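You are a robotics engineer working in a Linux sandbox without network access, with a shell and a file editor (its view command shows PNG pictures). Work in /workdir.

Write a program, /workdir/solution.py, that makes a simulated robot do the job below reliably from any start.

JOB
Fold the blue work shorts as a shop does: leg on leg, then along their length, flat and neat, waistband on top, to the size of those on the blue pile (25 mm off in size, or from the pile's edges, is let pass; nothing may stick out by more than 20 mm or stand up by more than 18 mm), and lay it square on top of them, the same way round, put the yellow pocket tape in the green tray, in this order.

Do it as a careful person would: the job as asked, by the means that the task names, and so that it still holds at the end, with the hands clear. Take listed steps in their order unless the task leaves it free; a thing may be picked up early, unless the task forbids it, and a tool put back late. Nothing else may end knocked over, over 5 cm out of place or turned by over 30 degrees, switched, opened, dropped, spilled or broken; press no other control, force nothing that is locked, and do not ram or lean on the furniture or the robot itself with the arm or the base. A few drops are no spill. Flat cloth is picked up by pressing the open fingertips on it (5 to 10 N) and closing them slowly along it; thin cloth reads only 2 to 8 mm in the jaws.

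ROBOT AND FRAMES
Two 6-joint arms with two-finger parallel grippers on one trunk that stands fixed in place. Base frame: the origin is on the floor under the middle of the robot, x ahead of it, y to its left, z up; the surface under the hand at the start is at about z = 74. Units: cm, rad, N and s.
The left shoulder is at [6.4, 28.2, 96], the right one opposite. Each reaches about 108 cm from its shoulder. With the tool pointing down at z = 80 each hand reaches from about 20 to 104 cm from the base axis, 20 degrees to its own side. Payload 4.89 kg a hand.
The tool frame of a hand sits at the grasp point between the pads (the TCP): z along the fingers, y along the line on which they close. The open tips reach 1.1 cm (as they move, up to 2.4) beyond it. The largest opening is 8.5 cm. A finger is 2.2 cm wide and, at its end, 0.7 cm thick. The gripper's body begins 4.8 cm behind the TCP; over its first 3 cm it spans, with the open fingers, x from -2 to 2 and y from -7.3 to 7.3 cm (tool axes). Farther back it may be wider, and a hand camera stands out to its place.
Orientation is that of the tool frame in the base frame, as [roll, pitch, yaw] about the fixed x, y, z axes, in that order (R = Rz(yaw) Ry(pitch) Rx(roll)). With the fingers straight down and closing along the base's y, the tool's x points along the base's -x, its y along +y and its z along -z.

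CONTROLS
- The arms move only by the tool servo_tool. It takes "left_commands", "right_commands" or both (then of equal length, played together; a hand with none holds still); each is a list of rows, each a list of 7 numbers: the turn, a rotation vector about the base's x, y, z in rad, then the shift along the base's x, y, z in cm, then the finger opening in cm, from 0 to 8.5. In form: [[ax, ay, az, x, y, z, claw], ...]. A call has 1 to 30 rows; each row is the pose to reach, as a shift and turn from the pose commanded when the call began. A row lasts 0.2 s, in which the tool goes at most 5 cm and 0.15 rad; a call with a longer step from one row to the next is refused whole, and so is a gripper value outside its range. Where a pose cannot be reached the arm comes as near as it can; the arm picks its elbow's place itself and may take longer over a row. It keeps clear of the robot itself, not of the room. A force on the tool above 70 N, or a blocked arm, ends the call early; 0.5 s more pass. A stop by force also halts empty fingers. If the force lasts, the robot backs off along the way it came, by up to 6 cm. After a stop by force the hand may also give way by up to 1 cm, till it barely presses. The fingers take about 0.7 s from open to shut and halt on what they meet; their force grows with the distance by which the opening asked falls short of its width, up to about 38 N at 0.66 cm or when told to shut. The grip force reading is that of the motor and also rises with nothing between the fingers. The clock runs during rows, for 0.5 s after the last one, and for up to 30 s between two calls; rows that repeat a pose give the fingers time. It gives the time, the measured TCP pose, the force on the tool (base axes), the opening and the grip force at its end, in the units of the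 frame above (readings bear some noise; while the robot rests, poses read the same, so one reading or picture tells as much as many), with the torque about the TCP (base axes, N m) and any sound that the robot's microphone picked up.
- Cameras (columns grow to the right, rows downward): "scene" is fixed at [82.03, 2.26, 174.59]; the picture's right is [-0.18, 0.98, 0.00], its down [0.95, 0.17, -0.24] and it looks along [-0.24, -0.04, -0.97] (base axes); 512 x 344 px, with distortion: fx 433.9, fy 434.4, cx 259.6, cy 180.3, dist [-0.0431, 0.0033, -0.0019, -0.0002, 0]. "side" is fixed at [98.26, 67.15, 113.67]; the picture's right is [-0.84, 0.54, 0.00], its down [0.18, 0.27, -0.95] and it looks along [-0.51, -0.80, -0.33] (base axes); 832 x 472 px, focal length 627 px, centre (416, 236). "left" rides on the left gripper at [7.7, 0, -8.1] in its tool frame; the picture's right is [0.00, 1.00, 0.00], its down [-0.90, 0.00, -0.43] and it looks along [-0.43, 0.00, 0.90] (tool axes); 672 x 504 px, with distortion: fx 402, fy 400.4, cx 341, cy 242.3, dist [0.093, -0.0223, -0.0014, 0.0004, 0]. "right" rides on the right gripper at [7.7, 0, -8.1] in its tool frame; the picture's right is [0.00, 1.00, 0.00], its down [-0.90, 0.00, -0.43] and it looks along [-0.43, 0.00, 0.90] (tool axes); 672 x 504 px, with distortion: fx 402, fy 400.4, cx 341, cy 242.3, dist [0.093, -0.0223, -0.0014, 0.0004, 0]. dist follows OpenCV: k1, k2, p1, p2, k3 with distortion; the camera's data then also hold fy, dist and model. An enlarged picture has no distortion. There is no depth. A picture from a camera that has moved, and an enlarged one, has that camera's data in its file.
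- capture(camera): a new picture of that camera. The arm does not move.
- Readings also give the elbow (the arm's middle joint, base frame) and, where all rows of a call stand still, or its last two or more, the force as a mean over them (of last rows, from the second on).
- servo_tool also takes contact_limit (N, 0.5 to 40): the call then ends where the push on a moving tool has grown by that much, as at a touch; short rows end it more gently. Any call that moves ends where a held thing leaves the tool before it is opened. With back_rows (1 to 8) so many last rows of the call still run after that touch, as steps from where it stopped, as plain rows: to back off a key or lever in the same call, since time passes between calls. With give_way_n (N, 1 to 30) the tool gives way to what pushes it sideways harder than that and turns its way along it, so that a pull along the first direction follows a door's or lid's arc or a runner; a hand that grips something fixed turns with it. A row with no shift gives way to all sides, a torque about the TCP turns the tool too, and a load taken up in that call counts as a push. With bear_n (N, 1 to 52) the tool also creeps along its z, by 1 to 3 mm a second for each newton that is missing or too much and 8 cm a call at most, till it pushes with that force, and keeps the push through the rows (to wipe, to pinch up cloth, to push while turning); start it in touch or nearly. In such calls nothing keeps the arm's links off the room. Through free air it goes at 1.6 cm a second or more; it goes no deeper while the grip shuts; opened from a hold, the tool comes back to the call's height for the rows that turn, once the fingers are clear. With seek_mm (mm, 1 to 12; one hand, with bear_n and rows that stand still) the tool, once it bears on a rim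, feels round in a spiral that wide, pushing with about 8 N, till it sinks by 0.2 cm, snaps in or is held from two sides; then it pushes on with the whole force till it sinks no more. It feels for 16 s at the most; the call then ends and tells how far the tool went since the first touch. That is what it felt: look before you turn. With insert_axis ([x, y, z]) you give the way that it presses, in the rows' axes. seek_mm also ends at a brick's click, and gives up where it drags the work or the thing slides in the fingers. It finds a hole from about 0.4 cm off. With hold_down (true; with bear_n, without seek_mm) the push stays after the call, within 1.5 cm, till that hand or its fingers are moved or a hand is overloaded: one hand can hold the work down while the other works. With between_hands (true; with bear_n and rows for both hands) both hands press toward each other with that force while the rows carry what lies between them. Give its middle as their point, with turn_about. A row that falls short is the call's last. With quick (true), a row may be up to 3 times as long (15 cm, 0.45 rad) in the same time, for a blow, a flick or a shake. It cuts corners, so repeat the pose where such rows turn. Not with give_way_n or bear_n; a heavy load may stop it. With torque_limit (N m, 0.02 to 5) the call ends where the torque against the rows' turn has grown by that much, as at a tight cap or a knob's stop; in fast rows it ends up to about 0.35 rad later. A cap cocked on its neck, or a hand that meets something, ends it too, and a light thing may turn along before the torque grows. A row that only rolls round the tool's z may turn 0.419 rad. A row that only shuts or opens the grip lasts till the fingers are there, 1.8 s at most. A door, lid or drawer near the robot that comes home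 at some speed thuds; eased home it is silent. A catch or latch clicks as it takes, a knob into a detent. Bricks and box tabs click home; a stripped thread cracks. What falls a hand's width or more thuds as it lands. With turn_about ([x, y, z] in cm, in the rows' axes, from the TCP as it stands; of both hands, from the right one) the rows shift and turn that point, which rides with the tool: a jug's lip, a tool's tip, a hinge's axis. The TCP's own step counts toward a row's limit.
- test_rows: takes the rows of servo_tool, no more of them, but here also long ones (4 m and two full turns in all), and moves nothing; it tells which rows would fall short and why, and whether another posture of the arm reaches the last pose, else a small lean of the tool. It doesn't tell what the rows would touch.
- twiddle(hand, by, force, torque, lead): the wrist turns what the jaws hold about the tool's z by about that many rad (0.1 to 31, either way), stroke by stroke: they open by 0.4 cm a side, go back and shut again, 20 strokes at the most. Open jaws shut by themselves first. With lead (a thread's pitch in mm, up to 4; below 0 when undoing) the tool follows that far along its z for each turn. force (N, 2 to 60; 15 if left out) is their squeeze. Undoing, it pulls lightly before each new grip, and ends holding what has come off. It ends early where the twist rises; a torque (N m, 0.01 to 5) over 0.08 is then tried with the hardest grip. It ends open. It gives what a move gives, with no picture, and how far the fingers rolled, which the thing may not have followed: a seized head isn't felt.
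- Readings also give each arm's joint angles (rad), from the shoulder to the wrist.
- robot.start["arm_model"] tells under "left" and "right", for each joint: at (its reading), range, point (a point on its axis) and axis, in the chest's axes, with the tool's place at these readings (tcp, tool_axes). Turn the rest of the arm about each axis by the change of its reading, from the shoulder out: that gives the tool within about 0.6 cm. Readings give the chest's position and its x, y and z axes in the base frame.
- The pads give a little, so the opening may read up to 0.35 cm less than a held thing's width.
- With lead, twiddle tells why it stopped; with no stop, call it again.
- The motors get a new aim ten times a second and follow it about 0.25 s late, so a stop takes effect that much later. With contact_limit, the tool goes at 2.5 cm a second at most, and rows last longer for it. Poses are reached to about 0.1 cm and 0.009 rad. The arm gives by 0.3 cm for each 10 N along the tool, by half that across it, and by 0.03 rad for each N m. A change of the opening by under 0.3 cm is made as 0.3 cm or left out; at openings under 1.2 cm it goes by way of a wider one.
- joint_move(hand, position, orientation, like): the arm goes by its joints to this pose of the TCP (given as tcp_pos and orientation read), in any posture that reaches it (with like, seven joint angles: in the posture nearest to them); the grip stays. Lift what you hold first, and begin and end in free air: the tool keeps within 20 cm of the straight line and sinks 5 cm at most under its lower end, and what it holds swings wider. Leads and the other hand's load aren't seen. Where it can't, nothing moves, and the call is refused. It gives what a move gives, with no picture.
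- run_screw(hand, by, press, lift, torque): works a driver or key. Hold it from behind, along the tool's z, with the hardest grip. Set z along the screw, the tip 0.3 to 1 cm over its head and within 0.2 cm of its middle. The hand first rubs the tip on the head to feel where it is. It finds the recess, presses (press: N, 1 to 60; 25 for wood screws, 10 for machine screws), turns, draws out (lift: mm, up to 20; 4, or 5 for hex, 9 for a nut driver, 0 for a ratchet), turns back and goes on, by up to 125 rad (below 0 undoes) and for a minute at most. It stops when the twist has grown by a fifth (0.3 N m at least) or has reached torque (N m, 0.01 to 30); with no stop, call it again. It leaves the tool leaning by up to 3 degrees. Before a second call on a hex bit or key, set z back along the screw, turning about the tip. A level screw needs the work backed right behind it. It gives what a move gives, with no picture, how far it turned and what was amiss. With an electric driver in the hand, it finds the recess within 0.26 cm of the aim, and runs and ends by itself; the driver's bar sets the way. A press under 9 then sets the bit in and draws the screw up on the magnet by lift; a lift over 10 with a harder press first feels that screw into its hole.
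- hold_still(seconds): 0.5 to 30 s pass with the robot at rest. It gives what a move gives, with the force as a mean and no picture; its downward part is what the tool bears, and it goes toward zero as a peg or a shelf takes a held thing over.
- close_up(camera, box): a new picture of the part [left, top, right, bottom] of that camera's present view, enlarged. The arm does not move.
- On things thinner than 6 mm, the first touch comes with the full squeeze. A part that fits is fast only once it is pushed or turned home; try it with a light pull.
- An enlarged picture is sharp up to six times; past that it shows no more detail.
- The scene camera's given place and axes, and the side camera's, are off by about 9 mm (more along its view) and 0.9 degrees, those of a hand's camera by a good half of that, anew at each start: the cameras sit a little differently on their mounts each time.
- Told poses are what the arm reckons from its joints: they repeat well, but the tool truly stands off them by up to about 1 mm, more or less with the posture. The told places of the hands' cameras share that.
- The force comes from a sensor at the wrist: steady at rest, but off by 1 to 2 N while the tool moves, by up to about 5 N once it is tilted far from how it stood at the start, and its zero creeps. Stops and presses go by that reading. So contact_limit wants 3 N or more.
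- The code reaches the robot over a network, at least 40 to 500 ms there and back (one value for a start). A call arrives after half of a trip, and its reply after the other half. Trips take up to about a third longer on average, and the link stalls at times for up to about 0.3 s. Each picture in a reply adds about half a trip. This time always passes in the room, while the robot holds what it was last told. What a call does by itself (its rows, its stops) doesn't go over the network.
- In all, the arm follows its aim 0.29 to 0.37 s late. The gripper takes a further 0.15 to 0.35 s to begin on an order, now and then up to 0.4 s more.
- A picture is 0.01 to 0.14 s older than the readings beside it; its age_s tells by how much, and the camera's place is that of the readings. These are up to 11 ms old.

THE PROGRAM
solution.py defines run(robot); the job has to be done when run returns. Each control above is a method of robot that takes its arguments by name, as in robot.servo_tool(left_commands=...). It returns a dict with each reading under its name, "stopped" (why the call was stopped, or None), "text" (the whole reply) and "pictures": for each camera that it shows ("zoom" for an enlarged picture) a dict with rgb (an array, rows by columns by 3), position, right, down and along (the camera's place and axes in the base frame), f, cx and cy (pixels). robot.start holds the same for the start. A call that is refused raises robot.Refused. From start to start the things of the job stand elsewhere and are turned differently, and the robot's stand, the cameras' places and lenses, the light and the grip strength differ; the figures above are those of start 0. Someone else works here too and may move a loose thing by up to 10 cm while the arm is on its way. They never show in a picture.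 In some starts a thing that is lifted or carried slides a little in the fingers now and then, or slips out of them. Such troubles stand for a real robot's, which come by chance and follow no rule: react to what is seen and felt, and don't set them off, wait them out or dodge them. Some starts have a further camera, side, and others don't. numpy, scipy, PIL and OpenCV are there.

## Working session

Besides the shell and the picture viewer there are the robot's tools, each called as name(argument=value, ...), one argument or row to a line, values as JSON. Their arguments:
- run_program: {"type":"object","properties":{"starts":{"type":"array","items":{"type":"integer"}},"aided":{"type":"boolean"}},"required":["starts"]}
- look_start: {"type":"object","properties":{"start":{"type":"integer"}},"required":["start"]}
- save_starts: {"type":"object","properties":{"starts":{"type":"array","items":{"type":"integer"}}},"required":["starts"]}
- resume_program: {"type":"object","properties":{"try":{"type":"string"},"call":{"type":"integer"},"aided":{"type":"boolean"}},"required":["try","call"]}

Start 0 reads:
time: 0.0
left_tcp_pos: [68.14, 30.2, 106.1]
left_orientation: [3.141, 0.0, 3.141]
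left_wrist_force: [0.0, 0.0, 0.0]
left_wrist_torque: [0.0, 0.0, 0.0]
left_opening: 8.53
left_finger_force: 0.1
left_joint angles: [-0.026, 0.312, 0.0, 1.415, 1.73, 1.571, -0.026]
left_elbow: [19.09, 41.6, 136.39]
right_tcp_pos: [50.49, -24.4, 107.79]
right_orientation: [-3.141, 0.0, 3.141]
right_wrist_force: [0.0, 0.0, 0.0]
right_wrist_torque: [0.0, 0.0, 0.0]
right_opening: 8.53
right_finger_force: 0.0
right_joint angles: [0.093, -0.065, 0.0, 1.799, 1.737, 1.571, 0.093]
right_elbow: [3.21, -41.59, 138.4]
chest position: [0.0, 0.0, 96.01]
chest axes: [[1.0, 0.0, 0.0], [0.0, 1.0, 0.0], [0.0, 0.0, 1.0]]
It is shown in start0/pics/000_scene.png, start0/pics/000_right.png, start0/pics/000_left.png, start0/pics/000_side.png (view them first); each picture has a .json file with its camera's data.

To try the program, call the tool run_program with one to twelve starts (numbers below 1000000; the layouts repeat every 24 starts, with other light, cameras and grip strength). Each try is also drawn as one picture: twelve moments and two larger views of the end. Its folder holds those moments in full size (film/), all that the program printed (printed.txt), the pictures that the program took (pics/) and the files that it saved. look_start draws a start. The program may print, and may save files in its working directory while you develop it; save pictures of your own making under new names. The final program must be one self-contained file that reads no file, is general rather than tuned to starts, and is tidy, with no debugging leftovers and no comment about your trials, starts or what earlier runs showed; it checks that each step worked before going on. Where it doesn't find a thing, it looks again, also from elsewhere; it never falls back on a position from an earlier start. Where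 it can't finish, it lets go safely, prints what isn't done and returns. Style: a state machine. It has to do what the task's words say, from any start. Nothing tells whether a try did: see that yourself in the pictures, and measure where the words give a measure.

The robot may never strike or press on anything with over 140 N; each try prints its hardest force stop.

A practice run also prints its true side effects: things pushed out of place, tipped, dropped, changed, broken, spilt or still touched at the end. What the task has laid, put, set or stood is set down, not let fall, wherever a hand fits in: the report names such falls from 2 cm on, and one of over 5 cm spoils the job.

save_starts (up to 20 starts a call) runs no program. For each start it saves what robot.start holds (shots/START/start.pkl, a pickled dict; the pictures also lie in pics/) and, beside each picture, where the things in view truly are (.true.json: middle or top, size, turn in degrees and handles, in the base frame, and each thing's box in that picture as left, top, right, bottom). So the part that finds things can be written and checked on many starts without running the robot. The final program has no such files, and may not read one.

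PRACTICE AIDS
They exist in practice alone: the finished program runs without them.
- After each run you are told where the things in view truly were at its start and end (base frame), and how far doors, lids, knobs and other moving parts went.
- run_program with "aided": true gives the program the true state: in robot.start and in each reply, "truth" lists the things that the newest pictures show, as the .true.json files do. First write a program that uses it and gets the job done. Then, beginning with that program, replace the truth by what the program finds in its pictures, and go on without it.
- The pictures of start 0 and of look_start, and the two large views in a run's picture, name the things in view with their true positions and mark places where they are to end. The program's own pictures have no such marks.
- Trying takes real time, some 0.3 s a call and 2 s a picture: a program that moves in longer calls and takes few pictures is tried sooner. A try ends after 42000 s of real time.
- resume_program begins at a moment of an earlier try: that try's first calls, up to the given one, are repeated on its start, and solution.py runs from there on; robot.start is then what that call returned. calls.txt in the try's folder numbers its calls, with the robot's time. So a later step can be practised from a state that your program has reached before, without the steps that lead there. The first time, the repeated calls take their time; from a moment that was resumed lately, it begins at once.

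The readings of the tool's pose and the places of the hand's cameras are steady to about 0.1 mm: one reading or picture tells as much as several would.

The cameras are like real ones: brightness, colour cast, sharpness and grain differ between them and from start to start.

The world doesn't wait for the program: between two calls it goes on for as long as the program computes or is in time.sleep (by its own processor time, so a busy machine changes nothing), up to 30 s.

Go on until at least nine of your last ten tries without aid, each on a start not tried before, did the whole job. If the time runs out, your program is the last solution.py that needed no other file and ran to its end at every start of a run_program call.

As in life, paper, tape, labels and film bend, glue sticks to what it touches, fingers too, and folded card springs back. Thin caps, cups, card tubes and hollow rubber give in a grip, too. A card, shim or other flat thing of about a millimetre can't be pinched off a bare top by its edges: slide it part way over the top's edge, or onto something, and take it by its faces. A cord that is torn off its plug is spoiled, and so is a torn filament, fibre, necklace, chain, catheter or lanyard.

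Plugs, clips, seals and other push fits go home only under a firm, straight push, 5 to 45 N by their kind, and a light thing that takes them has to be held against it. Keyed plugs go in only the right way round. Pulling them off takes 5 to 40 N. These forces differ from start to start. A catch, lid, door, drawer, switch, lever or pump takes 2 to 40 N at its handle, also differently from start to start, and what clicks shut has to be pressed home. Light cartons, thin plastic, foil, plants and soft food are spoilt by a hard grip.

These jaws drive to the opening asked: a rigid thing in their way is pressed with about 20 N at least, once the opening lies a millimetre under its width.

```bash
cd /workdir; ls -laR . | head -50; cat start0/pics/*.json; nproc; python3 -c "import cv2,scipy,numpy;print(cv2.__version__,scipy.__version__,numpy.__version__)"
```

```text
.:
total 16
drwxr-xr-x  4 agent agent 4096 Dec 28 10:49 .
drwxr-xr-x 22 root  root  4096 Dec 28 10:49 ..
drwxr-xr-x  2 agent agent 4096 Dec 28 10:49 pics
drwxr-xr-x  3 agent agent 4096 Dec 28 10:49 start0

./pics:
total 8
drwxr-xr-x 2 agent agent 4096 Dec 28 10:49 .
drwxr-xr-x 4 agent agent 4096 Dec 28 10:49 ..

./start0:
total 12
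drwxr-xr-x 3 agent agent 4096 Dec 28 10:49 .
drwxr-xr-x 4 agent agent 4096 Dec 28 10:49 ..
drwxr-xr-x 2 agent agent 4096 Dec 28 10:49 pics

./start0/pics:
total 1660
drwxr-xr-x 2 agent agent   4096 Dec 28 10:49 .
drwxr-xr-x 3 agent agent   4096 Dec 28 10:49 ..
-rw-r--r-- 1 agent agent    272 Jan  1  1970 000_left.json
-rw-r--r-- 1 agent agent 345623 Jan  1  1970 000_left.png
-rw-r--r-- 1 agent agent    273 Jan  1  1970 000_right.json
-rw-r--r-- 1 agent agent 433253 Jan  1  1970 000_right.png
-rw-r--r-- 1 agent agent    275 Jan  1  1970 000_scene.json
-rw-r--r-- 1 agent agent 271398 Jan  1  1970 000_scene.png
-rw-r--r-- 1 agent agent    196 Jan  1  1970 000_side.json
-rw-r--r-- 1 agent agent 616339 Jan  1  1970 000_side.png
{"position": [60.47, 30.22, 114.19], "right": [0.001, 1.0, -0.0013], "down": [0.9027, -0.0004, 0.4302], "along": [0.4302, -0.0015, -0.9027], "f": 402.0, "cx": 341.0, "cy": 242.3, "fy": 400.4, "dist": [0.093, -0.0223, -0.0014, 0.0004, 0], "model": "radial", "age_s": 0.114}{"position": [42.77, -24.33, 116.05], "right": [0.0003, 1.0, -0.0008], "down": [0.9028, 0.0001, 0.4301], "along": [0.4301, -0.0009, -0.9028], "f": 402.0, "cx": 341.0, "cy": 242.3, "fy": 400.4, "dist": [0.093, -0.0223, -0.0014, 0.0004, 0], "model": "radial", "age_s": 0.103}{"position": [82.03, 2.26, 174.59], "right": [-0.1796, 0.9837, 0.0], "down": [0.9547, 0.1742, -0.2413], "along": [-0.2374, -0.0433, -0.9704], "f": 433.9, "cx": 259.6, "cy": 180.3, "fy": 434.4, "dist": [-0.0431, 0.0033, -0.0019, -0.0002, 0], "model": "radial", "age_s": 0.119}{"position": [98.26, 67.15, 113.67], "right": [-0.8415, 0.5403, 0.0], "down": [0.1757, 0.2736, -0.9457], "along": [-0.5109, -0.7958, -0.3251], "f": 627.2, "cx": 416.0, "cy": 236.0, "age_s": 0.124}2
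4.12.0 1.16.1 2.3.5
```

View /workdir/start0/pics/000_scene.png

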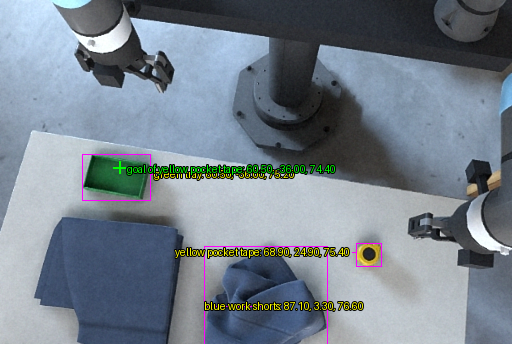

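View /workdir/start0/pics/000_side.png

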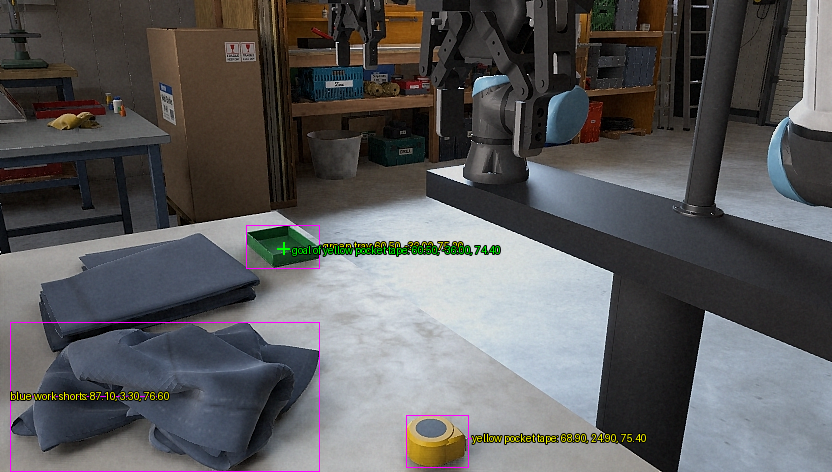

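View /workdir/start0/pics/000_left.png

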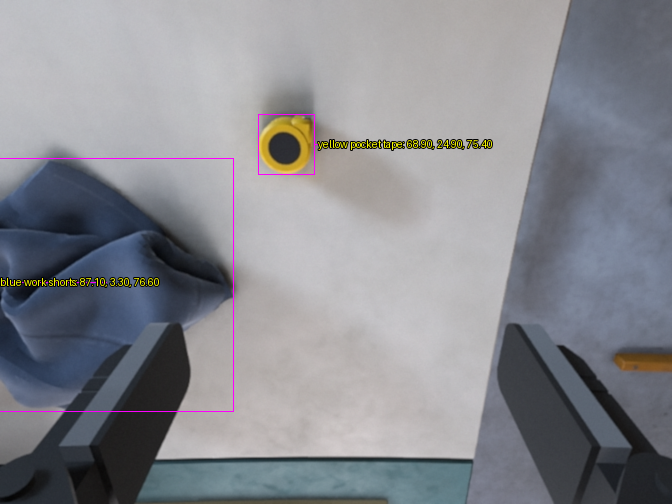

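View /workdir/start0/pics/000_right.png

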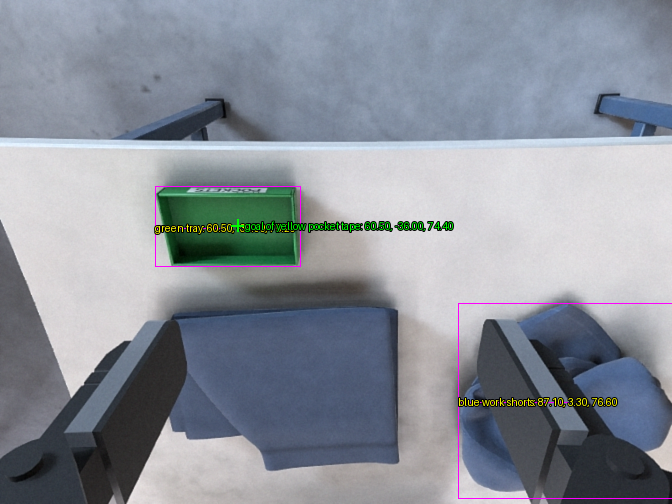

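save_starts(
  starts=[0,1,2,3,4,5,6,7,8,9,10,11,12,13,14,15,16,17,18,19],
)

```text
shots/0: start.pkl, pics/000_scene.true.json, pics/000_right.true.json, pics/000_left.true.json, pics/000_side.true.json
shots/1: start.pkl, pics/000_scene.true.json, pics/000_right.true.json, pics/000_left.true.json, pics/000_side.true.json
shots/2: start.pkl, pics/000_scene.true.json, pics/000_right.true.json, pics/000_left.true.json, pics/000_side.true.json
shots/3: start.pkl, pics/000_scene.true.json, pics/000_right.true.json, pics/000_left.true.json, pics/000_side.true.json
shots/4: start.pkl, pics/000_scene.true.json, pics/000_right.true.json, pics/000_left.true.json, pics/000_side.true.json
shots/5: start.pkl, pics/000_scene.true.json, pics/000_right.true.json, pics/000_left.true.json, pics/000_side.true.json
shots/6: start.pkl, pics/000_scene.true.json, pics/000_right.true.json, pics/000_left.true.json, pics/000_side.true.json
shots/7: start.pkl, pics/000_scene.true.json, pics/000_right.true.json, pics/000_left.true.json, pics/000_side.true.json
shots/8: start.pkl, pics/000_scene.true.json, pics/000_right.true.json, pics/000_left.true.json, pics/000_side.true.json
shots/9: start.pkl, pics/000_scene.true.json, pics/000_right.true.json, pics/000_left.true.json, pics/000_side.true.json
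shots/10: start.pkl, pics/000_scene.true.json, pics/000_right.true.json, pics/000_left.true.json, pics/000_side.true.json
shots/11: start.pkl, pics/000_scene.true.json, pics/000_right.true.json, pics/000_left.true.json, pics/000_side.true.json
shots/12: start.pkl, pics/000_scene.true.json, pics/000_right.true.json, pics/000_left.true.json, pics/000_side.true.json
shots/13: start.pkl, pics/000_scene.true.json, pics/000_right.true.json, pics/000_left.true.json, pics/000_side.true.json
shots/14: start.pkl, pics/000_scene.true.json, pics/000_right.true.json, pics/000_left.true.json, pics/000_side.true.json
shots/15: start.pkl, pics/000_scene.true.json, pics/000_right.true.json, pics/000_left.true.json, pics/000_side.true.json
shots/16: start.pkl, pics/000_scene.true.json, pics/000_right.true.json, pics/000_left.true.json, pics/000_side.true.json
shots/17: start.pkl, pics/000_scene.true.json, pics/000_right.true.json, pics/000_left.true.json, pics/000_side.true.json
shots/18: start.pkl, pics/000_scene.true.json, pics/000_right.true.json, pics/000_left.true.json, pics/000_side.true.json
shots/19: start.pkl, pics/000_scene.true.json, pics/000_right.true.json, pics/000_left.true.json, pics/000_side.true.json
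```

look_start(
  start=1,
)

```text
time: 0.0
left_tcp_pos: [52.6, 19.51, 106.04]
left_orientation: [-3.141, 0.0, -3.14]
left_wrist_force: [0.0, 0.0, 0.0]
left_wrist_torque: [0.0, 0.0, 0.0]
left_opening: 8.51
left_finger_force: 0.0
left_joint angles: [0.187, 0.038, 0.0, 1.744, 1.782, 1.571, 0.188]
left_elbow: [7.5, 40.99, 138.5]
right_tcp_pos: [54.91, -30.78, 106.35]
right_orientation: [3.141, 0.0, -3.141]
right_wrist_force: [0.0, 0.0, 0.0]
right_wrist_torque: [0.0, 0.0, 0.0]
right_opening: 8.51
right_finger_force: 0.0
right_joint angles: [-0.044, -0.002, 0.0, 1.777, 1.775, 1.571, -0.044]
right_elbow: [6.0, -41.28, 138.49]
chest position: [0.02, 0.0, 96.01]
chest axes: [[1.0, 0.0, 0.0], [0.0, 1.0, 0.0], [0.0, 0.0, 1.0]]
pictures: runs/002_start1/pics/000_scene.png, runs/002_start1/pics/000_right.png, runs/002_start1/pics/000_left.png, runs/002_start1/pics/000_side.png
```

save_starts(
  starts=[20,21,22,23,24,25,26,27,28,29,30,31,32,33,34,35,36,37,38,39],
)

```text
shots/20: start.pkl, pics/000_scene.true.json, pics/000_right.true.json, pics/000_left.true.json, pics/000_side.true.json
shots/21: start.pkl, pics/000_scene.true.json, pics/000_right.true.json, pics/000_left.true.json, pics/000_side.true.json
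shots/22: start.pkl, pics/000_scene.true.json, pics/000_right.true.json, pics/000_left.true.json, pics/000_side.true.json
shots/23: start.pkl, pics/000_scene.true.json, pics/000_right.true.json, pics/000_left.true.json, pics/000_side.true.json
shots/24: start.pkl, pics/000_scene.true.json, pics/000_right.true.json, pics/000_left.true.json, pics/000_side.true.json
shots/25: start.pkl, pics/000_scene.true.json, pics/000_right.true.json, pics/000_left.true.json, pics/000_side.true.json
shots/26: start.pkl, pics/000_scene.true.json, pics/000_right.true.json, pics/000_left.true.json, pics/000_side.true.json
shots/27: start.pkl, pics/000_scene.true.json, pics/000_right.true.json, pics/000_left.true.json, pics/000_side.true.json
shots/28: start.pkl, pics/000_scene.true.json, pics/000_right.true.json, pics/000_left.true.json, pics/000_side.true.json
shots/29: start.pkl, pics/000_scene.true.json, pics/000_right.true.json, pics/000_left.true.json, pics/000_side.true.json
shots/30: start.pkl, pics/000_scene.true.json, pics/000_right.true.json, pics/000_left.true.json, pics/000_side.true.json
shots/31: start.pkl, pics/000_scene.true.json, pics/000_right.true.json, pics/000_left.true.json, pics/000_side.true.json
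shots/32: start.pkl, pics/000_scene.true.json, pics/000_right.true.json, pics/000_left.true.json, pics/000_side.true.json
shots/33: start.pkl, pics/000_scene.true.json, pics/000_right.true.json, pics/000_left.true.json, pics/000_side.true.json
shots/34: start.pkl, pics/000_scene.true.json, pics/000_right.true.json, pics/000_left.true.json, pics/000_side.true.json
shots/35: start.pkl, pics/000_scene.true.json, pics/000_right.true.json, pics/000_left.true.json, pics/000_side.true.json
shots/36: start.pkl, pics/000_scene.true.json, pics/000_right.true.json, pics/000_left.true.json, pics/000_side.true.json
shots/37: start.pkl, pics/000_scene.true.json, pics/000_right.true.json, pics/000_left.true.json, pics/000_side.true.json
shots/38: start.pkl, pics/000_scene.true.json, pics/000_right.true.json, pics/000_left.true.json, pics/000_side.true.json
shots/39: start.pkl, pics/000_scene.true.json, pics/000_right.true.json, pics/000_left.true.json, pics/000_side.true.json
```

```bash
cd /workdir; ls shots/0 shots/0/pics; cat shots/0/pics/000_scene.true.json; echo; cat shots/0/pics/000_right.true.json; python3 -c "
import pickle
s=pickle.load(open('shots/0/start.pkl','rb'))
for k,v in s.items():
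    if k=='pictures':
        for c,p in v.items(): print(c,{a:(b if a!='rgb' else b.shape) for a,b in p.items()})
    else: print(k,v)
"; pip list 2>/dev/null; free -g; which gcc g++ cc
```

```text
shots/0:
pics
start.pkl

shots/0/pics:
000_left.json
000_left.png
000_left.true.json
000_right.json
000_right.png
000_right.true.json
000_scene.json
000_scene.png
000_scene.true.json
000_side.json
000_side.png
000_side.true.json
{"time_s": 0.0, "things": [{"name": "blue work shorts", "centre": [87.1, 3.3, 76.6], "corners": [[70.8, 2.8, 75.1], [91.7, -7.9, 77.7], [103.2, 0.1, 74.5], [86.3, 17.8, 75.0]], "top_z": 82.0, "own_corners": [[87.8, 11.3, 74.1], [93.0, -5.5, 74.1], [86.3, 4.2, 76.1], [89.0, 5.9, 76.8]], "lies_open": 0.21, "neck": [89.2, 11.2, 76.4], "box": [204, 246, 327, 362]}, {"name": "yellow pocket tape", "centre": [68.9, 24.9, 75.4], "size": [5.0, 4.8, 2.8], "yaw": 175.0, "tilt": 0, "foot_top_z": [74.0, 76.8], "box": [356, 243, 381, 266]}, {"name": "green tray", "top": [60.5, -36.0, 74.4], "size": [13.0, 7.6], "yaw": -90.0}, {"name": "green tray", "centre": [60.5, -36.0, 75.2], "size": [14.0, 8.5, 2.4], "yaw": -90.0, "tilt": 0, "foot_top_z": [74.0, 76.4], "box": [82, 154, 150, 200]}]}
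{"time_s": 0.0, "things": [{"name": "blue work shorts", "centre": [87.1, 3.3, 76.6], "corners": [[70.8, 2.8, 75.1], [91.7, -7.9, 77.7], [103.2, 0.1, 74.5], [86.3, 17.8, 75.0]], "top_z": 82.0, "own_corners": [[87.8, 11.3, 74.1], [93.0, -5.5, 74.1], [86.3, 4.2, 76.1], [89.0, 5.9, 76.8]], "lies_open": 0.21, "neck": [89.2, 11.2, 76.4], "box": [458, 303, 678, 498]}, {"name": "yellow pocket tape", "centre": [68.9, 24.9, 75.4], "size": [5.0, 4.8, 2.8], "yaw": 175.0, "tilt": 0, "foot_top_z": [74.0, 76.8]}, {"name": "green tray", "top": [60.5, -36.0, 74.4], "size": [13.0, 7.6], "yaw": -90.0}, {"name": "green tray", "centre": [60.5, -36.0, 75.2], "size": [14.0, 8.5, 2.4], "yaw": -90.0, "tilt": 0, "foot_top_z": [74.0, 76.4], "box": [155, 186, 300, 266]}]}stopped None
text time: 0.0
left_tcp_pos: [68.14, 30.2, 106.1]
left_orientation: [3.141, 0.0, 3.141]
left_wrist_force: [0.0, 0.0, 0.0]
left_wrist_torque: [0.0, 0.0, 0.0]
left_opening: 8.53
left_finger_force: 0.1
left_joint angles: [-0.026, 0.312, 0.0, 1.415, 1.73, 1.571, -0.026]
left_elbow: [19.09, 41.6, 136.39]
right_tcp_pos: [50.49, -24.4, 107.79]
right_orientation: [-3.141, 0.0, 3.141]
right_wrist_force: [0.0, 0.0, 0.0]
right_wrist_torque: [0.0, 0.0, 0.0]
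right_opening: 8.53
right_finger_force: 0.0
right_joint angles: [0.093, -0.065, 0.0, 1.799, 1.737, 1.571, 0.093]
right_elbow: [3.21, -41.59, 138.4]
chest position: [0.0, 0.0, 96.01]
chest axes: [[1.0, 0.0, 0.0], [0.0, 1.0, 0.0], [0.0, 0.0, 1.0]]
time 0.0
left_tcp_pos [68.14, 30.2, 106.1]
left_orientation [3.141, 0.0, 3.141]
left_wrist_force [0.0, 0.0, 0.0]
left_wrist_torque [0.0, 0.0, 0.0]
left_opening 8.53
left_finger_force 0.1
left_joint angles [-0.026, 0.312, 0.0, 1.415, 1.73, 1.571, -0.026]
left_elbow [19.09, 41.6, 136.39]
right_tcp_pos [50.49, -24.4, 107.79]
right_orientation [-3.141, 0.0, 3.141]
right_wrist_force [0.0, 0.0, 0.0]
right_wrist_torque [0.0, 0.0, 0.0]
right_opening 8.53
right_finger_force 0.0
right_joint angles [0.093, -0.065, 0.0, 1.799, 1.737, 1.571, 0.093]
right_elbow [3.21, -41.59, 138.4]
chest position [0.0, 0.0, 96.01]
chest axes [[1.0, 0.0, 0.0], [0.0, 1.0, 0.0], [0.0, 0.0, 1.0]]
scene {'position': array([ 82.03,   2.26, 174.59]), 'right': array([-0.1796,  0.9837,  0.    ]), 'down': array([ 0.9547,  0.1742, -0.2413]), 'along': array([-0.2374, -0.0433, -0.9704]), 'f': 433.9, 'cx': 259.6, 'cy': 180.3, 'fy': 434.4, 'dist': array([-0.0431,  0.0033, -0.0019, -0.0002,  0.    ]), 'model': 'radial', 'age_s': 0.119, 'rgb': (344, 512, 3)}
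right {'position': array([ 42.77, -24.33, 116.05]), 'right': array([ 3.e-04,  1.e+00, -8.e-04]), 'down': array([9.028e-01, 1.000e-04, 4.301e-01]), 'along': array([ 4.301e-01, -9.000e-04, -9.028e-01]), 'f': 402.0, 'cx': 341.0, 'cy': 242.3, 'fy': 400.4, 'dist': array([ 0.093 , -0.0223, -0.0014,  0.0004,  0.    ]), 'model': 'radial', 'age_s': 0.103, 'rgb': (504, 672, 3)}
left {'position': array([ 60.47,  30.22, 114.19]), 'right': array([ 0.001 ,  1.    , -0.0013]), 'down': array([ 9.027e-01, -4.000e-04,  4.302e-01]), 'along': array([ 0.4302, -0.0015, -0.9027]), 'f': 402.0, 'cx': 341.0, 'cy': 242.3, 'fy': 400.4, 'dist': array([ 0.093 , -0.0223, -0.0014,  0.0004,  0.    ]), 'model': 'radial', 'age_s': 0.114, 'rgb': (504, 672, 3)}
side {'position': array([ 98.26,  67.15, 113.67]), 'right': array([-0.8415,  0.5403,  0.    ]), 'down': array([ 0.1757,  0.2736, -0.9457]), 'along': array([-0.5109, -0.7958, -0.3251]), 'f': 627.2, 'cx': 416.0, 'cy': 236.0, 'age_s': 0.124, 'rgb': (472, 832, 3)}
arm_model {'left': {'at': [-0.02618, 0.31241, 0.0, 1.41599, 1.72927, 1.57062, -0.0267], 'range': [[-2.96706, 2.96706], [-1.65806, 1.95477], [0.0, 0.0], [0.03491, 2.86234], [-1.15192, 4.76475], [-2.96706, 2.96706], [-3.05433, 3.05433]], 'point': [[6.0, 42.0, 0.0], [6.36, 28.2, 0.0], [6.36, 28.2, 0.0], [19.08, 41.64, 40.44], [57.78, 42.66, 34.29], [58.11, 29.96, 34.29], [68.12, 30.23, 24.29]], 'axis': [[0.0, 0.0, -1.0], [-0.0263, 0.9997, 0.0], [0.0, 0.0, 0.0], [-0.0263, 0.9997, 0.0], [0.0263, -0.9997, 0.0], [0.9997, 0.0263, 0.0008], [-0.0008, 0.0001, 1.0]], 'slides': [False, False, False, False, False, False, False], 'tcp': [68.13, 30.22, 10.09], 'tool_axes': [[-1.0, 0.0005, -0.0008], [0.0005, 1.0, -0.0001], [0.0008, -0.0001, -1.0]]}, 'right': {'at': [0.09303, -0.06493, 0.0, 1.80013, 1.7359, 1.57097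, 0.09268], 'range': [[-2.96706, 2.96706], [-1.65806, 1.95477], [0.0, 0.0], [0.03491, 2.86234], [-1.15192, 4.76475], [-2.96706, 2.96706], [-3.05433, 3.05433]], 'point': [[6.0, -42.0, 0.0], [4.72, -28.26, 0.0], [4.72, -28.26, 0.0], [3.19, -41.56, 42.41], [41.69, -37.97, 35.99], [40.51, -25.32, 35.99], [50.48, -24.39, 26.0]], 'axis': [[0.0, 0.0, 1.0], [-0.0929, 0.9957, 0.0], [0.0, 0.0, 0.0], [-0.0929, 0.9957, 0.0], [0.0929, -0.9957, 0.0], [-0.9957, -0.0929, -0.0006], [0.0007, -0.0001, -1.0]], 'slides': [False, False, False, False, False, False, False], 'tcp': [50.49, -24.39, 11.8], 'tool_axes': [[-1.0, -0.0003, -0.0007], [-0.0003, 1.0, -0.0001], [0.0007, -0.0001, -1.0]]}}
               total        used        free      shared  buff/cache   available
Mem:               3           0           3           0           0           3
Swap:              0           0           0which: no gcc in (/usr/local/sbin:/usr/local/bin:/usr/sbin:/usr/bin:/sbin:/bin)
which: no g++ in (/usr/local/sbin:/usr/local/bin:/usr/sbin:/usr/bin:/sbin:/bin)
which: no cc in (/usr/local/sbin:/usr/local/bin:/usr/sbin:/usr/bin:/sbin:/bin)
```

```bash
cd /workdir; mkdir -p dev; cat > dev/mont.py <<'E'
import sys,cv2,numpy as np
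def mont(ims,cols,w=None,labels=None):
    out=[]
    H=max(int(i.shape[0]*(w or i.shape[1])/i.shape[1]) for i in ims); W=w or max(i.shape[1] for i in ims)
    for k,i in enumerate(ims):
        if w: i=cv2.resize(i,(w,int(i.shape[0]*w/i.shape[1])),interpolation=cv2.INTER_AREA)
        c=np.zeros((H,W,3),np.uint8); c[:i.shape[0],:i.shape[1]]=i if i.ndim==3 else i[...,None]
        if labels: cv2.putText(c,str(labels[k]),(4,16),0,0.55,(0,0,255),2)
        out.append(c)
    while len(out)%cols: out.append(np.zeros((H,W,3),np.uint8))
    return np.vstack([np.hstack(out[r:r+cols]) for r in range(0,len(out),cols)])
if __name__=='__main__':
    o,cols,w=sys.argv[1],int(sys.argv[2]),int(sys.argv[3])
    fs=sys.argv[4:]
    cv2.imwrite(o,mont([cv2.imread(f) for f in fs],cols,w,['/'.join(f.split('/')[-3:]).replace('pics/','').replace('.png','')[-28:] for f in fs]))
E
python3 dev/mont.py dev/m1.png 4 500 $(for i in $(seq 0 11); do echo shots/$i/pics/000_scene.png; done)
python3 dev/mont.py dev/m2.png 4 500 $(for i in $(seq 12 23); do echo shots/$i/pics/000_scene.png; done)
python3 - <<'E'
import pickle,json
import numpy as np
np.set_printoptions(precision=1,suppress=True)
for i in range(40):
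    s=pickle.load(open(f'shots/{i}/start.pkl','rb'))
    t=json.load(open(f'shots/{i}/pics/000_scene.true.json'))['things']
    p=s['pictures']
    print(i,list(p),p['scene']['position'],p['scene']['rgb'].shape,p['scene']['f'],p['left']['f'],p['left']['rgb'].shape,s['chest position'])
    print('    ',[(x['name'][:12],x.get('centre'),x.get('size'),x.get('lies_open'),x.get('yaw')) for x in t if 'centre' in x])
E
python3 -c "
import pkgutil
print([m.name for m in pkgutil.iter_modules() if 'site-packages' in str(m.module_finder) or 'dist-packages' in str(m.module_finder)])"
```

```text
0 ['scene', 'right', 'left', 'side'] [ 82.    2.3 174.6] (344, 512, 3) 433.9 402.0 (504, 672, 3) [0.0, 0.0, 96.01]
     [('blue work sh', [87.1, 3.3, 76.6], None, 0.21, None), ('yellow pocke', [68.9, 24.9, 75.4], [5.0, 4.8, 2.8], None, 175.0), ('green tray', [60.5, -36.0, 75.2], [14.0, 8.5, 2.4], None, -90.0)]
1 ['scene', 'right', 'left', 'side'] [ 64.1 -18.5 180.4] (344, 512, 3) 296.4 402.0 (504, 672, 3) [0.02, 0.0, 96.01]
     [('blue work sh', [76.9, -0.4, 76.6], None, 0.21, None), ('yellow pocke', [72.4, 29.3, 75.4], [5.0, 4.8, 2.8], None, -17.0), ('green tray', [60.5, -41.0, 75.2], [14.0, 8.5, 2.4], None, -90.0)]
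2 ['scene', 'right', 'left', 'side'] [105.2   4.1 177.8] (344, 512, 3) 375.8 402.0 (504, 672, 3) [-0.01, -0.02, 95.99]
     [('blue work sh', [91.5, 17.5, 76.6], None, 0.21, None), ('yellow pocke', [86.3, 52.1, 75.4], [5.0, 4.8, 2.8], None, -92.0), ('green tray', [70.5, -26.0, 75.2], [14.0, 8.5, 2.4], None, -90.0)]
3 ['scene', 'right', 'left', 'side'] [ 36.1  -1.6 178.8] (344, 512, 3) 419.6 402.0 (504, 672, 3) [0.0, 0.01, 96.01]
     [('blue work sh', [76.5, -0.6, 76.6], None, 0.21, None), ('yellow pocke', [70.3, 31.2, 75.4], [5.0, 4.8, 2.8], None, 158.0), ('green tray', [55.5, -36.0, 75.2], [14.0, 8.5, 2.4], None, -90.0), ('folded blue ', [85.7, -34.5, 76.4], [31.7, 27.8, 1.6], None, -90.0), ('folded blue ', [84.9, -34.6, 74.8], [31.7, 27.8, 1.6], None, -93.0)]
4 ['scene', 'right', 'left', 'side'] [ 76.7  10.8 180.8] (344, 512, 3) 406.2 402.0 (504, 672, 3) [-0.01, -0.01, 95.99]
     [('blue work sh', [77.9, 15.9, 76.6], None, 0.21, None), ('yellow pocke', [68.1, 47.7, 75.4], [5.0, 4.8, 2.8], None, 123.0), ('green tray', [60.5, -26.0, 75.2], [14.0, 8.5, 2.4], None, -90.0)]
5 ['scene', 'right', 'left', 'side'] [ 43.9 -14.3 176.8] (344, 512, 3) 333.8 402.0 (504, 672, 3) [0.01, 0.01, 96.0]
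     [('blue work sh', [88.6, 5.3, 76.6], None, 0.21, None), ('yellow pocke', [63.4, 28.0, 75.4], [5.0, 4.8, 2.8], None, 45.0), ('green tray', [65.5, -36.0, 75.2], [14.0, 8.5, 2.4], None, -90.0), ('folded blue ', [90.5, -31.7, 76.4], [31.7, 27.8, 1.6], None, -84.0), ('folded blue ', [89.8, -31.6, 74.8], [31.7, 27.8, 1.6], None, -86.0)]
6 ['scene', 'right', 'left', 'side'] [ 22.5  -7.4 179.2] (344, 512, 3) 340.6 402.0 (504, 672, 3) [0.0, 0.03, 96.0]
     [('blue work sh', [46.7, 5.7, 76.6], None, 0.21, None), ('yellow pocke', [48.3, 32.2, 75.4], [5.0, 4.8, 2.8], None, -77.0), ('folded blue ', [58.4, -33.8, 76.4], [31.7, 27.8, 1.6], None, -78.0), ('folded blue ', [57.9, -33.3, 74.8], [31.7, 27.8, 1.6], None, -81.0), ('green tray', [30.5, -31.0, 75.2], [14.0, 8.5, 2.4], None, -90.0)]
7 ['scene', 'right', 'left', 'side'] [ 31.3   0.1 178.8] (344, 512, 3) 302.7 402.0 (504, 672, 3) [0.0, 0.01, 96.0]
     [('blue work sh', [84.2, 0.5, 76.6], None, 0.21, None), ('yellow pocke', [89.7, 21.2, 75.4], [5.0, 4.8, 2.8], None, -101.0), ('folded blue ', [59.6, -32.2, 76.4], [31.7, 27.8, 1.6], None, -124.0), ('folded blue ', [59.6, -31.5, 74.8], [31.7, 27.8, 1.6], None, -126.0)]
8 ['scene', 'right', 'left', 'side'] [ 88.8  19.4 180.8] (344, 512, 3) 290.1 402.0 (504, 672, 3) [0.0, 0.0, 96.0]
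     [('blue work sh', [84.7, -3.9, 76.6], None, 0.21, None), ('yellow pocke', [91.8, 33.6, 75.4], [5.0, 4.8, 2.8], None, 160.0), ('folded blue ', [60.2, -34.6, 76.4], [31.7, 27.8, 1.6], None, -127.0), ('green tray', [42.1, -15.2, 75.2], [14.0, 8.5, 2.4], None, -135.0), ('folded blue ', [59.9, -33.9, 74.8], [31.7, 27.8, 1.6], None, -129.0)]
9 ['scene', 'right', 'left', 'side'] [ 42.4 -12.6 178.5] (344, 512, 3) 325.8 402.0 (504, 672, 3) [0.01, 0.01, 96.0]
     [('blue work sh', [77.6, -0.5, 76.6], None, 0.21, None), ('yellow pocke', [63.3, 34.0, 75.4], [5.0, 4.8, 2.8], None, -91.0), ('green tray', [65.5, -36.0, 75.2], [14.0, 8.5, 2.4], None, -90.0), ('folded blue ', [87.7, -30.8, 76.4], [31.7, 27.8, 1.6], None, -79.0), ('folded blue ', [87.1, -30.3, 74.8], [31.7, 27.8, 1.6], None, -82.0)]
10 ['scene', 'right', 'left', 'side'] [ 32.6  -5.  173.5] (344, 512, 3) 364.3 402.0 (504, 672, 3) [0.02, -0.0, 96.0]
     [('blue work sh', [81.2, -0.4, 76.6], None, 0.21, None), ('yellow pocke', [58.5, 14.7, 75.4], [5.0, 4.8, 2.8], None, 87.0), ('green tray', [60.5, -41.0, 75.2], [14.0, 8.5, 2.4], None, -90.0), ('folded blue ', [84.1, -39.5, 76.4], [31.7, 27.8, 1.6], None, -98.0), ('folded blue ', [83.5, -38.8, 74.8], [31.7, 27.8, 1.6], None, -100.0)]
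11 ['scene', 'right', 'left', 'side'] [ 24.8 -10.1 177.4] (344, 512, 3) 345.1 402.0 (504, 672, 3) [0.0, 0.01, 95.99]
     [('blue work sh', [58.1, 1.4, 76.6], None, 0.21, None), ('yellow pocke', [53.1, 22.7, 75.4], [5.0, 4.8, 2.8], None, -170.0), ('folded blue ', [65.3, -42.7, 76.4], [31.7, 27.8, 1.6], None, -85.0), ('green tray', [40.5, -41.0, 75.2], [14.0, 8.5, 2.4], None, -90.0), ('folded blue ', [64.6, -42.6, 74.8], [31.7, 27.8, 1.6], None, -87.0)]
12 ['scene', 'right', 'left', 'side'] [ 40.    3.5 180.7] (344, 512, 3) 398.5 402.0 (504, 672, 3) [0.01, -0.01, 96.01]
     [('blue work sh', [78.3, 5.8, 76.6], None, 0.21, None), ('yellow pocke', [63.5, 36.3, 75.4], [5.0, 4.8, 2.8], None, 55.0), ('green tray', [55.5, -36.0, 75.2], [14.0, 8.5, 2.4], None, -90.0), ('folded blue ', [82.1, -37.1, 76.4], [31.7, 27.8, 1.6], None, -108.0), ('folded blue ', [82.4, -35.8, 74.8], [31.7, 27.8, 1.6], None, -110.0)]
13 ['scene', 'right', 'left', 'side'] [ 31.  -20.6 171.8] (344, 512, 3) 346.0 402.0 (504, 672, 3) [0.03, 0.01, 96.02]
     [('blue work sh', [81.3, 4.2, 76.6], None, 0.21, None), ('yellow pocke', [54.1, 13.7, 75.4], [5.0, 4.8, 2.8], None, 41.0), ('green tray', [55.5, -36.0, 75.2], [14.0, 8.5, 2.4], None, -90.0), ('folded blue ', [84.9, -35.3, 76.4], [31.7, 27.8, 1.6], None, -98.0), ('folded blue ', [84.4, -34.6, 74.8], [31.7, 27.8, 1.6], None, -100.0)]
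14 ['scene', 'right', 'left', 'side'] [ 68.  -12.2 179.3] (344, 512, 3) 300.6 402.0 (504, 672, 3) [0.0, 0.01, 96.0]
     [('blue work sh', [90.3, 14.0, 76.6], None, 0.21, None), ('yellow pocke', [62.9, 45.3, 75.4], [5.0, 4.8, 2.8], None, 145.0), ('green tray', [65.5, -26.0, 75.2], [14.0, 8.5, 2.4], None, -90.0)]
15 ['scene', 'right', 'left', 'side'] [ 65.5  11.1 211.1] (344, 512, 3) 454.7 402.0 (504, 672, 3) [-0.0, 0.01, 95.98]
     [('blue work sh', [74.2, 2.3, 76.6], None, 0.21, None), ('yellow pocke', [61.9, 26.0, 75.4], [5.0, 4.8, 2.8], None, -39.0), ('folded blue ', [82.1, -30.8, 76.4], [31.7, 27.8, 1.6], None, -89.0), ('green tray', [60.5, -36.0, 75.2], [14.0, 8.5, 2.4], None, -90.0), ('folded blue ', [81.3, -31.0, 74.8], [31.7, 27.8, 1.6], None, -92.0)]
16 ['scene', 'right', 'left', 'side'] [ 85.4   3.9 180.6] (344, 512, 3) 396.2 402.0 (504, 672, 3) [0.0, -0.01, 96.0]
     [('blue work sh', [74.3, 0.9, 76.6], None, 0.21, None), ('yellow pocke', [67.5, 37.8, 75.4], [5.0, 4.8, 2.8], None, 29.0), ('green tray', [60.5, -41.0, 75.2], [14.0, 8.5, 2.4], None, -90.0)]
17 ['scene', 'right', 'left', 'side'] [ 76.   15.1 172.8] (344, 512, 3) 368.4 402.0 (504, 672, 3) [-0.02, 0.01, 95.99]
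     [('blue work sh', [79.1, 6.2, 76.6], None, 0.21, None), ('yellow pocke', [65.0, 30.6, 75.4], [5.0, 4.8, 2.8], None, 138.0), ('green tray', [55.5, -31.0, 75.2], [14.0, 8.5, 2.4], None, -90.0), ('folded blue ', [76.9, -26.6, 76.4], [31.7, 27.8, 1.6], None, -79.0), ('folded blue ', [76.3, -26.2, 74.8], [31.7, 27.8, 1.6], None, -82.0)]
18 ['scene', 'right', 'left', 'side'] [ 86.4  16.9 175.7] (344, 512, 3) 367.7 402.0 (504, 672, 3) [-0.0, -0.0, 96.01]
     [('blue work sh', [75.4, 16.9, 76.6], None, 0.21, None), ('yellow pocke', [76.2, 41.4, 75.4], [5.0, 4.8, 2.8], None, 150.0), ('green tray', [60.5, -26.0, 75.2], [14.0, 8.5, 2.4], None, -90.0)]
19 ['scene', 'right', 'left', 'side'] [ 44.   -3.7 180.8] (344, 512, 3) 406.1 402.0 (504, 672, 3) [-0.0, 0.02, 95.99]
     [('blue work sh', [75.6, 7.8, 76.6], None, 0.21, None), ('yellow pocke', [70.5, 32.5, 75.4], [5.0, 4.8, 2.8], None, -96.0), ('green tray', [55.5, -36.0, 75.2], [14.0, 8.5, 2.4], None, -90.0), ('folded blue ', [85.0, -36.7, 76.4], [31.7, 27.8, 1.6], None, -106.0), ('folded blue ', [85.1, -35.5, 74.8], [31.7, 27.8, 1.6], None, -109.0)]
20 ['scene', 'right', 'left', 'side'] [ 85.9 -10.8 172.8] (344, 512, 3) 411.1 402.0 (504, 672, 3) [0.01, 0.0, 96.0]
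     [('blue work sh', [86.5, 16.5, 76.6], None, 0.21, None), ('yellow pocke', [75.9, 34.9, 75.4], [5.0, 4.8, 2.8], None, 129.0), ('green tray', [65.5, -26.0, 75.2], [14.0, 8.5, 2.4], None, -90.0)]
21 ['scene', 'right', 'left', 'side'] [ 17.7  -0.9 177.3] (344, 512, 3) 379.1 402.0 (504, 672, 3) [-0.0, 0.01, 96.0]
     [('blue work sh', [60.2, 0.4, 76.6], None, 0.21, None), ('yellow pocke', [41.1, 24.2, 75.4], [5.0, 4.8, 2.8], None, 30.0), ('folded blue ', [69.5, -34.7, 76.4], [31.7, 27.8, 1.6], None, -89.0), ('folded blue ', [68.7, -35.0, 74.8], [31.7, 27.8, 1.6], None, -91.0), ('green tray', [40.5, -41.0, 75.2], [14.0, 8.5, 2.4], None, -90.0)]
22 ['scene', 'right', 'left', 'side'] [ 82.3   3.7 174.5] (344, 512, 3) 427.6 402.0 (504, 672, 3) [-0.01, 0.0, 96.0]
     [('blue work sh', [84.6, 5.6, 76.6], None, 0.21, None), ('yellow pocke', [61.1, 31.7, 75.4], [5.0, 4.8, 2.8], None, 104.0), ('green tray', [60.5, -31.0, 75.2], [14.0, 8.5, 2.4], None, -90.0), ('folded blue ', [84.5, -25.3, 76.4], [31.7, 27.8, 1.6], None, -84.0), ('folded blue ', [83.8, -25.1, 74.8], [31.7, 27.8, 1.6], None, -87.0)]
23 ['scene', 'right', 'left', 'side'] [ 62.6   5.7 176.9] (344, 512, 3) 299.7 402.0 (504, 672, 3) [-0.01, -0.01, 96.02]
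     [('blue work sh', [89.9, -2.8, 76.6], None, 0.21, None), ('yellow pocke', [77.0, 24.3, 75.4], [5.0, 4.8, 2.8], None, 86.0), ('green tray', [65.5, -41.0, 75.2], [14.0, 8.5, 2.4], None, -90.0), ('folded blue ', [91.0, -40.9, 76.4], [31.7, 27.8, 1.6], None, -66.0), ('folded blue ', [89.3, -39.7, 74.8], [31.7, 27.8, 1.6], None, -69.0)]
24 ['scene', 'right', 'left', 'side'] [ 59.7 -14.1 176.1] (344, 512, 3) 365.1 402.0 (504, 672, 3) [-0.01, -0.0, 96.01]
     [('blue work sh', [87.1, 3.3, 76.6], None, 0.21, None), ('yellow pocke', [68.9, 24.9, 75.4], [5.0, 4.8, 2.8], None, 175.0), ('green tray', [60.5, -36.0, 75.2], [14.0, 8.5, 2.4], None, -90.0), ('folded blue ', [84.9, -32.7, 76.4], [31.7, 27.8, 1.6], None, -85.0), ('folded blue ', [84.2, -32.6, 74.8], [31.7, 27.8, 1.6], None, -88.0)]
25 ['scene', 'right', 'left', 'side'] [ 69.6 -15.  180.2] (344, 512, 3) 313.1 402.0 (504, 672, 3) [-0.01, 0.01, 96.0]
     [('blue work sh', [76.9, -0.4, 76.6], None, 0.21, None), ('yellow pocke', [72.4, 29.3, 75.4], [5.0, 4.8, 2.8], None, -17.0), ('green tray', [60.5, -41.0, 75.2], [14.0, 8.5, 2.4], None, -90.0), ('folded blue ', [87.7, -41.4, 76.4], [31.7, 27.8, 1.6], None, -101.0)]
26 ['scene', 'right', 'left', 'side'] [ 88.5  -1.4 182.5] (344, 512, 3) 365.8 402.0 (504, 672, 3) [-0.01, 0.01, 95.99]
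     [('blue work sh', [91.5, 17.5, 76.6], None, 0.21, None), ('yellow pocke', [86.3, 52.1, 75.4], [5.0, 4.8, 2.8], None, -92.0), ('green tray', [70.5, -26.0, 75.2], [14.0, 8.5, 2.4], None, -90.0)]
27 ['scene', 'right', 'left', 'side'] [ 82.4  -1.3 175.6] (344, 512, 3) 424.1 402.0 (504, 672, 3) [-0.01, -0.02, 95.98]
     [('blue work sh', [76.5, -0.6, 76.6], None, 0.21, None), ('yellow pocke', [70.3, 31.2, 75.4], [5.0, 4.8, 2.8], None, 158.0), ('green tray', [55.5, -36.0, 75.2], [14.0, 8.5, 2.4], None, -90.0)]
28 ['scene', 'right', 'left', 'side'] [ 77.4  -0.1 180.2] (344, 512, 3) 454.7 402.0 (504, 672, 3) [-0.0, 0.0, 96.01]
     [('blue work sh', [77.9, 15.9, 76.6], None, 0.21, None), ('yellow pocke', [68.1, 47.7, 75.4], [5.0, 4.8, 2.8], None, 123.0), ('green tray', [60.5, -26.0, 75.2], [14.0, 8.5, 2.4], None, -90.0)]
29 ['scene', 'right', 'left', 'side'] [ 67.6   5.8 178.7] (344, 512, 3) 365.9 402.0 (504, 672, 3) [0.0, 0.01, 95.99]
     [('blue work sh', [88.6, 5.3, 76.6], None, 0.21, None), ('yellow pocke', [63.4, 28.0, 75.4], [5.0, 4.8, 2.8], None, 45.0), ('green tray', [65.5, -36.0, 75.2], [14.0, 8.5, 2.4], None, -90.0)]
30 ['scene', 'right', 'left', 'side'] [ 19.3  -1.1 177.9] (344, 512, 3) 454.7 402.0 (504, 672, 3) [0.0, 0.01, 96.0]
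     [('blue work sh', [46.7, 5.7, 76.6], None, 0.21, None), ('yellow pocke', [48.3, 32.2, 75.4], [5.0, 4.8, 2.8], None, -77.0), ('folded blue ', [58.4, -33.8, 76.4], [31.7, 27.8, 1.6], None, -78.0), ('folded blue ', [57.9, -33.3, 74.8], [31.7, 27.8, 1.6], None, -81.0), ('green tray', [30.5, -31.0, 75.2], [14.0, 8.5, 2.4], None, -90.0)]
31 ['scene', 'right', 'left', 'side'] [ 81.9   7.5 178.2] (344, 512, 3) 286.3 402.0 (504, 672, 3) [-0.01, 0.0, 96.0]
     [('blue work sh', [84.2, 0.5, 76.6], None, 0.21, None), ('yellow pocke', [89.7, 21.2, 75.4], [5.0, 4.8, 2.8], None, -101.0), ('folded blue ', [59.6, -32.2, 76.4], [31.7, 27.8, 1.6], None, -124.0), ('folded blue ', [59.6, -31.5, 74.8], [31.7, 27.8, 1.6], None, -126.0), ('green tray', [42.1, -15.2, 75.2], [14.0, 8.5, 2.4], None, -135.0)]
32 ['scene', 'right', 'left', 'side'] [ 52.5  -3.8 185.4] (344, 512, 3) 259.1 402.0 (504, 672, 3) [-0.0, -0.0, 96.02]
     [('blue work sh', [84.7, -3.9, 76.6], None, 0.21, None), ('yellow pocke', [91.8, 33.6, 75.4], [5.0, 4.8, 2.8], None, 160.0), ('folded blue ', [60.2, -34.6, 76.4], [31.7, 27.8, 1.6], None, -127.0), ('folded blue ', [59.9, -33.9, 74.8], [31.7, 27.8, 1.6], None, -129.0), ('green tray', [42.1, -15.2, 75.2], [14.0, 8.5, 2.4], None, -135.0)]
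33 ['scene', 'right', 'left', 'side'] [ 80.8 -16.5 177.8] (344, 512, 3) 408.7 402.0 (504, 672, 3) [-0.01, 0.01, 96.01]
     [('blue work sh', [77.6, -0.5, 76.6], None, 0.21, None), ('yellow pocke', [63.4, 34.0, 75.4], [5.0, 4.8, 2.8], None, -91.0), ('green tray', [65.5, -36.0, 75.2], [14.0, 8.5, 2.4], None, -90.0), ('folded blue ', [87.7, -30.8, 76.4], [31.7, 27.8, 1.6], None, -79.0), ('folded blue ', [87.1, -30.3, 74.8], [31.7, 27.8, 1.6], None, -82.0)]
34 ['scene', 'right', 'left', 'side'] [ 87.9  -8.9 171.1] (344, 512, 3) 447.1 402.0 (504, 672, 3) [0.0, -0.01, 96.02]
     [('blue work sh', [81.2, -0.5, 76.6], None, 0.21, None), ('yellow pocke', [58.6, 14.7, 75.4], [5.0, 4.8, 2.8], None, 87.0), ('green tray', [60.5, -41.0, 75.2], [14.0, 8.5, 2.4], None, -90.0)]
35 ['scene', 'right', 'left', 'side'] [ 19.4  15.5 172.1] (344, 512, 3) 331.3 402.0 (504, 672, 3) [-0.0, -0.01, 95.98]
     [('blue work sh', [58.1, 1.4, 76.6], None, 0.21, None), ('yellow pocke', [53.1, 22.7, 75.4], [5.0, 4.8, 2.8], None, -170.0), ('green tray', [40.5, -41.0, 75.2], [14.0, 8.5, 2.4], None, -90.0), ('folded blue ', [65.3, -42.7, 76.4], [31.7, 27.8, 1.6], None, -85.0), ('folded blue ', [64.6, -42.6, 74.8], [31.7, 27.8, 1.6], None, -87.0)]
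36 ['scene', 'right', 'left', 'side'] [ 44.    6.6 181.1] (344, 512, 3) 298.2 402.0 (504, 672, 3) [0.0, -0.0, 95.99]
     [('blue work sh', [78.3, 5.8, 76.6], None, 0.21, None), ('yellow pocke', [63.5, 36.3, 75.4], [5.0, 4.8, 2.8], None, 55.0), ('green tray', [55.5, -36.0, 75.2], [14.0, 8.5, 2.4], None, -90.0), ('folded blue ', [82.1, -37.1, 76.4], [31.7, 27.8, 1.6], None, -108.0), ('folded blue ', [82.3, -35.8, 74.8], [31.7, 27.8, 1.6], None, -110.0)]
37 ['scene', 'right', 'left', 'side'] [ 64.   16.1 169.9] (344, 512, 3) 343.0 402.0 (504, 672, 3) [0.01, 0.01, 95.99]
     [('blue work sh', [81.3, 4.2, 76.6], None, 0.21, None), ('yellow pocke', [54.1, 13.7, 75.4], [5.0, 4.8, 2.8], None, 41.0), ('green tray', [55.5, -36.0, 75.2], [14.0, 8.5, 2.4], None, -90.0), ('folded blue ', [84.9, -35.3, 76.4], [31.7, 27.8, 1.6], None, -98.0), ('folded blue ', [84.4, -34.6, 74.8], [31.7, 27.8, 1.6], None, -100.0)]
38 ['scene', 'right', 'left', 'side'] [ 62.8  -2.8 181.1] (344, 512, 3) 278.0 402.0 (504, 672, 3) [0.0, -0.01, 95.99]
     [('blue work sh', [90.3, 14.0, 76.6], None, 0.21, None), ('yellow pocke', [62.9, 45.3, 75.4], [5.0, 4.8, 2.8], None, 145.0), ('green tray', [65.5, -26.0, 75.2], [14.0, 8.5, 2.4], None, -90.0)]
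39 ['scene', 'right', 'left', 'side'] [ 53.6   3.4 177.1] (344, 512, 3) 310.9 402.0 (504, 672, 3) [-0.0, 0.0, 95.98]
     [('blue work sh', [74.2, 2.3, 76.6], None, 0.21, None), ('yellow pocke', [61.9, 26.1, 75.4], [5.0, 4.8, 2.8], None, -39.0), ('green tray', [60.5, -36.0, 75.2], [14.0, 8.5, 2.4], None, -90.0), ('folded blue ', [82.1, -30.8, 76.4], [31.7, 27.8, 1.6], None, -89.0), ('folded blue ', [81.3, -31.0, 74.8], [31.7, 27.8, 1.6], None, -92.0)]
['OpenGL', 'PIL', 'absl', 'etils', 'fsspec', 'glfw', 'importlib_resources', 'mujoco', 'numpy', 'scipy', 'typing_extensions', 'zipp']
```

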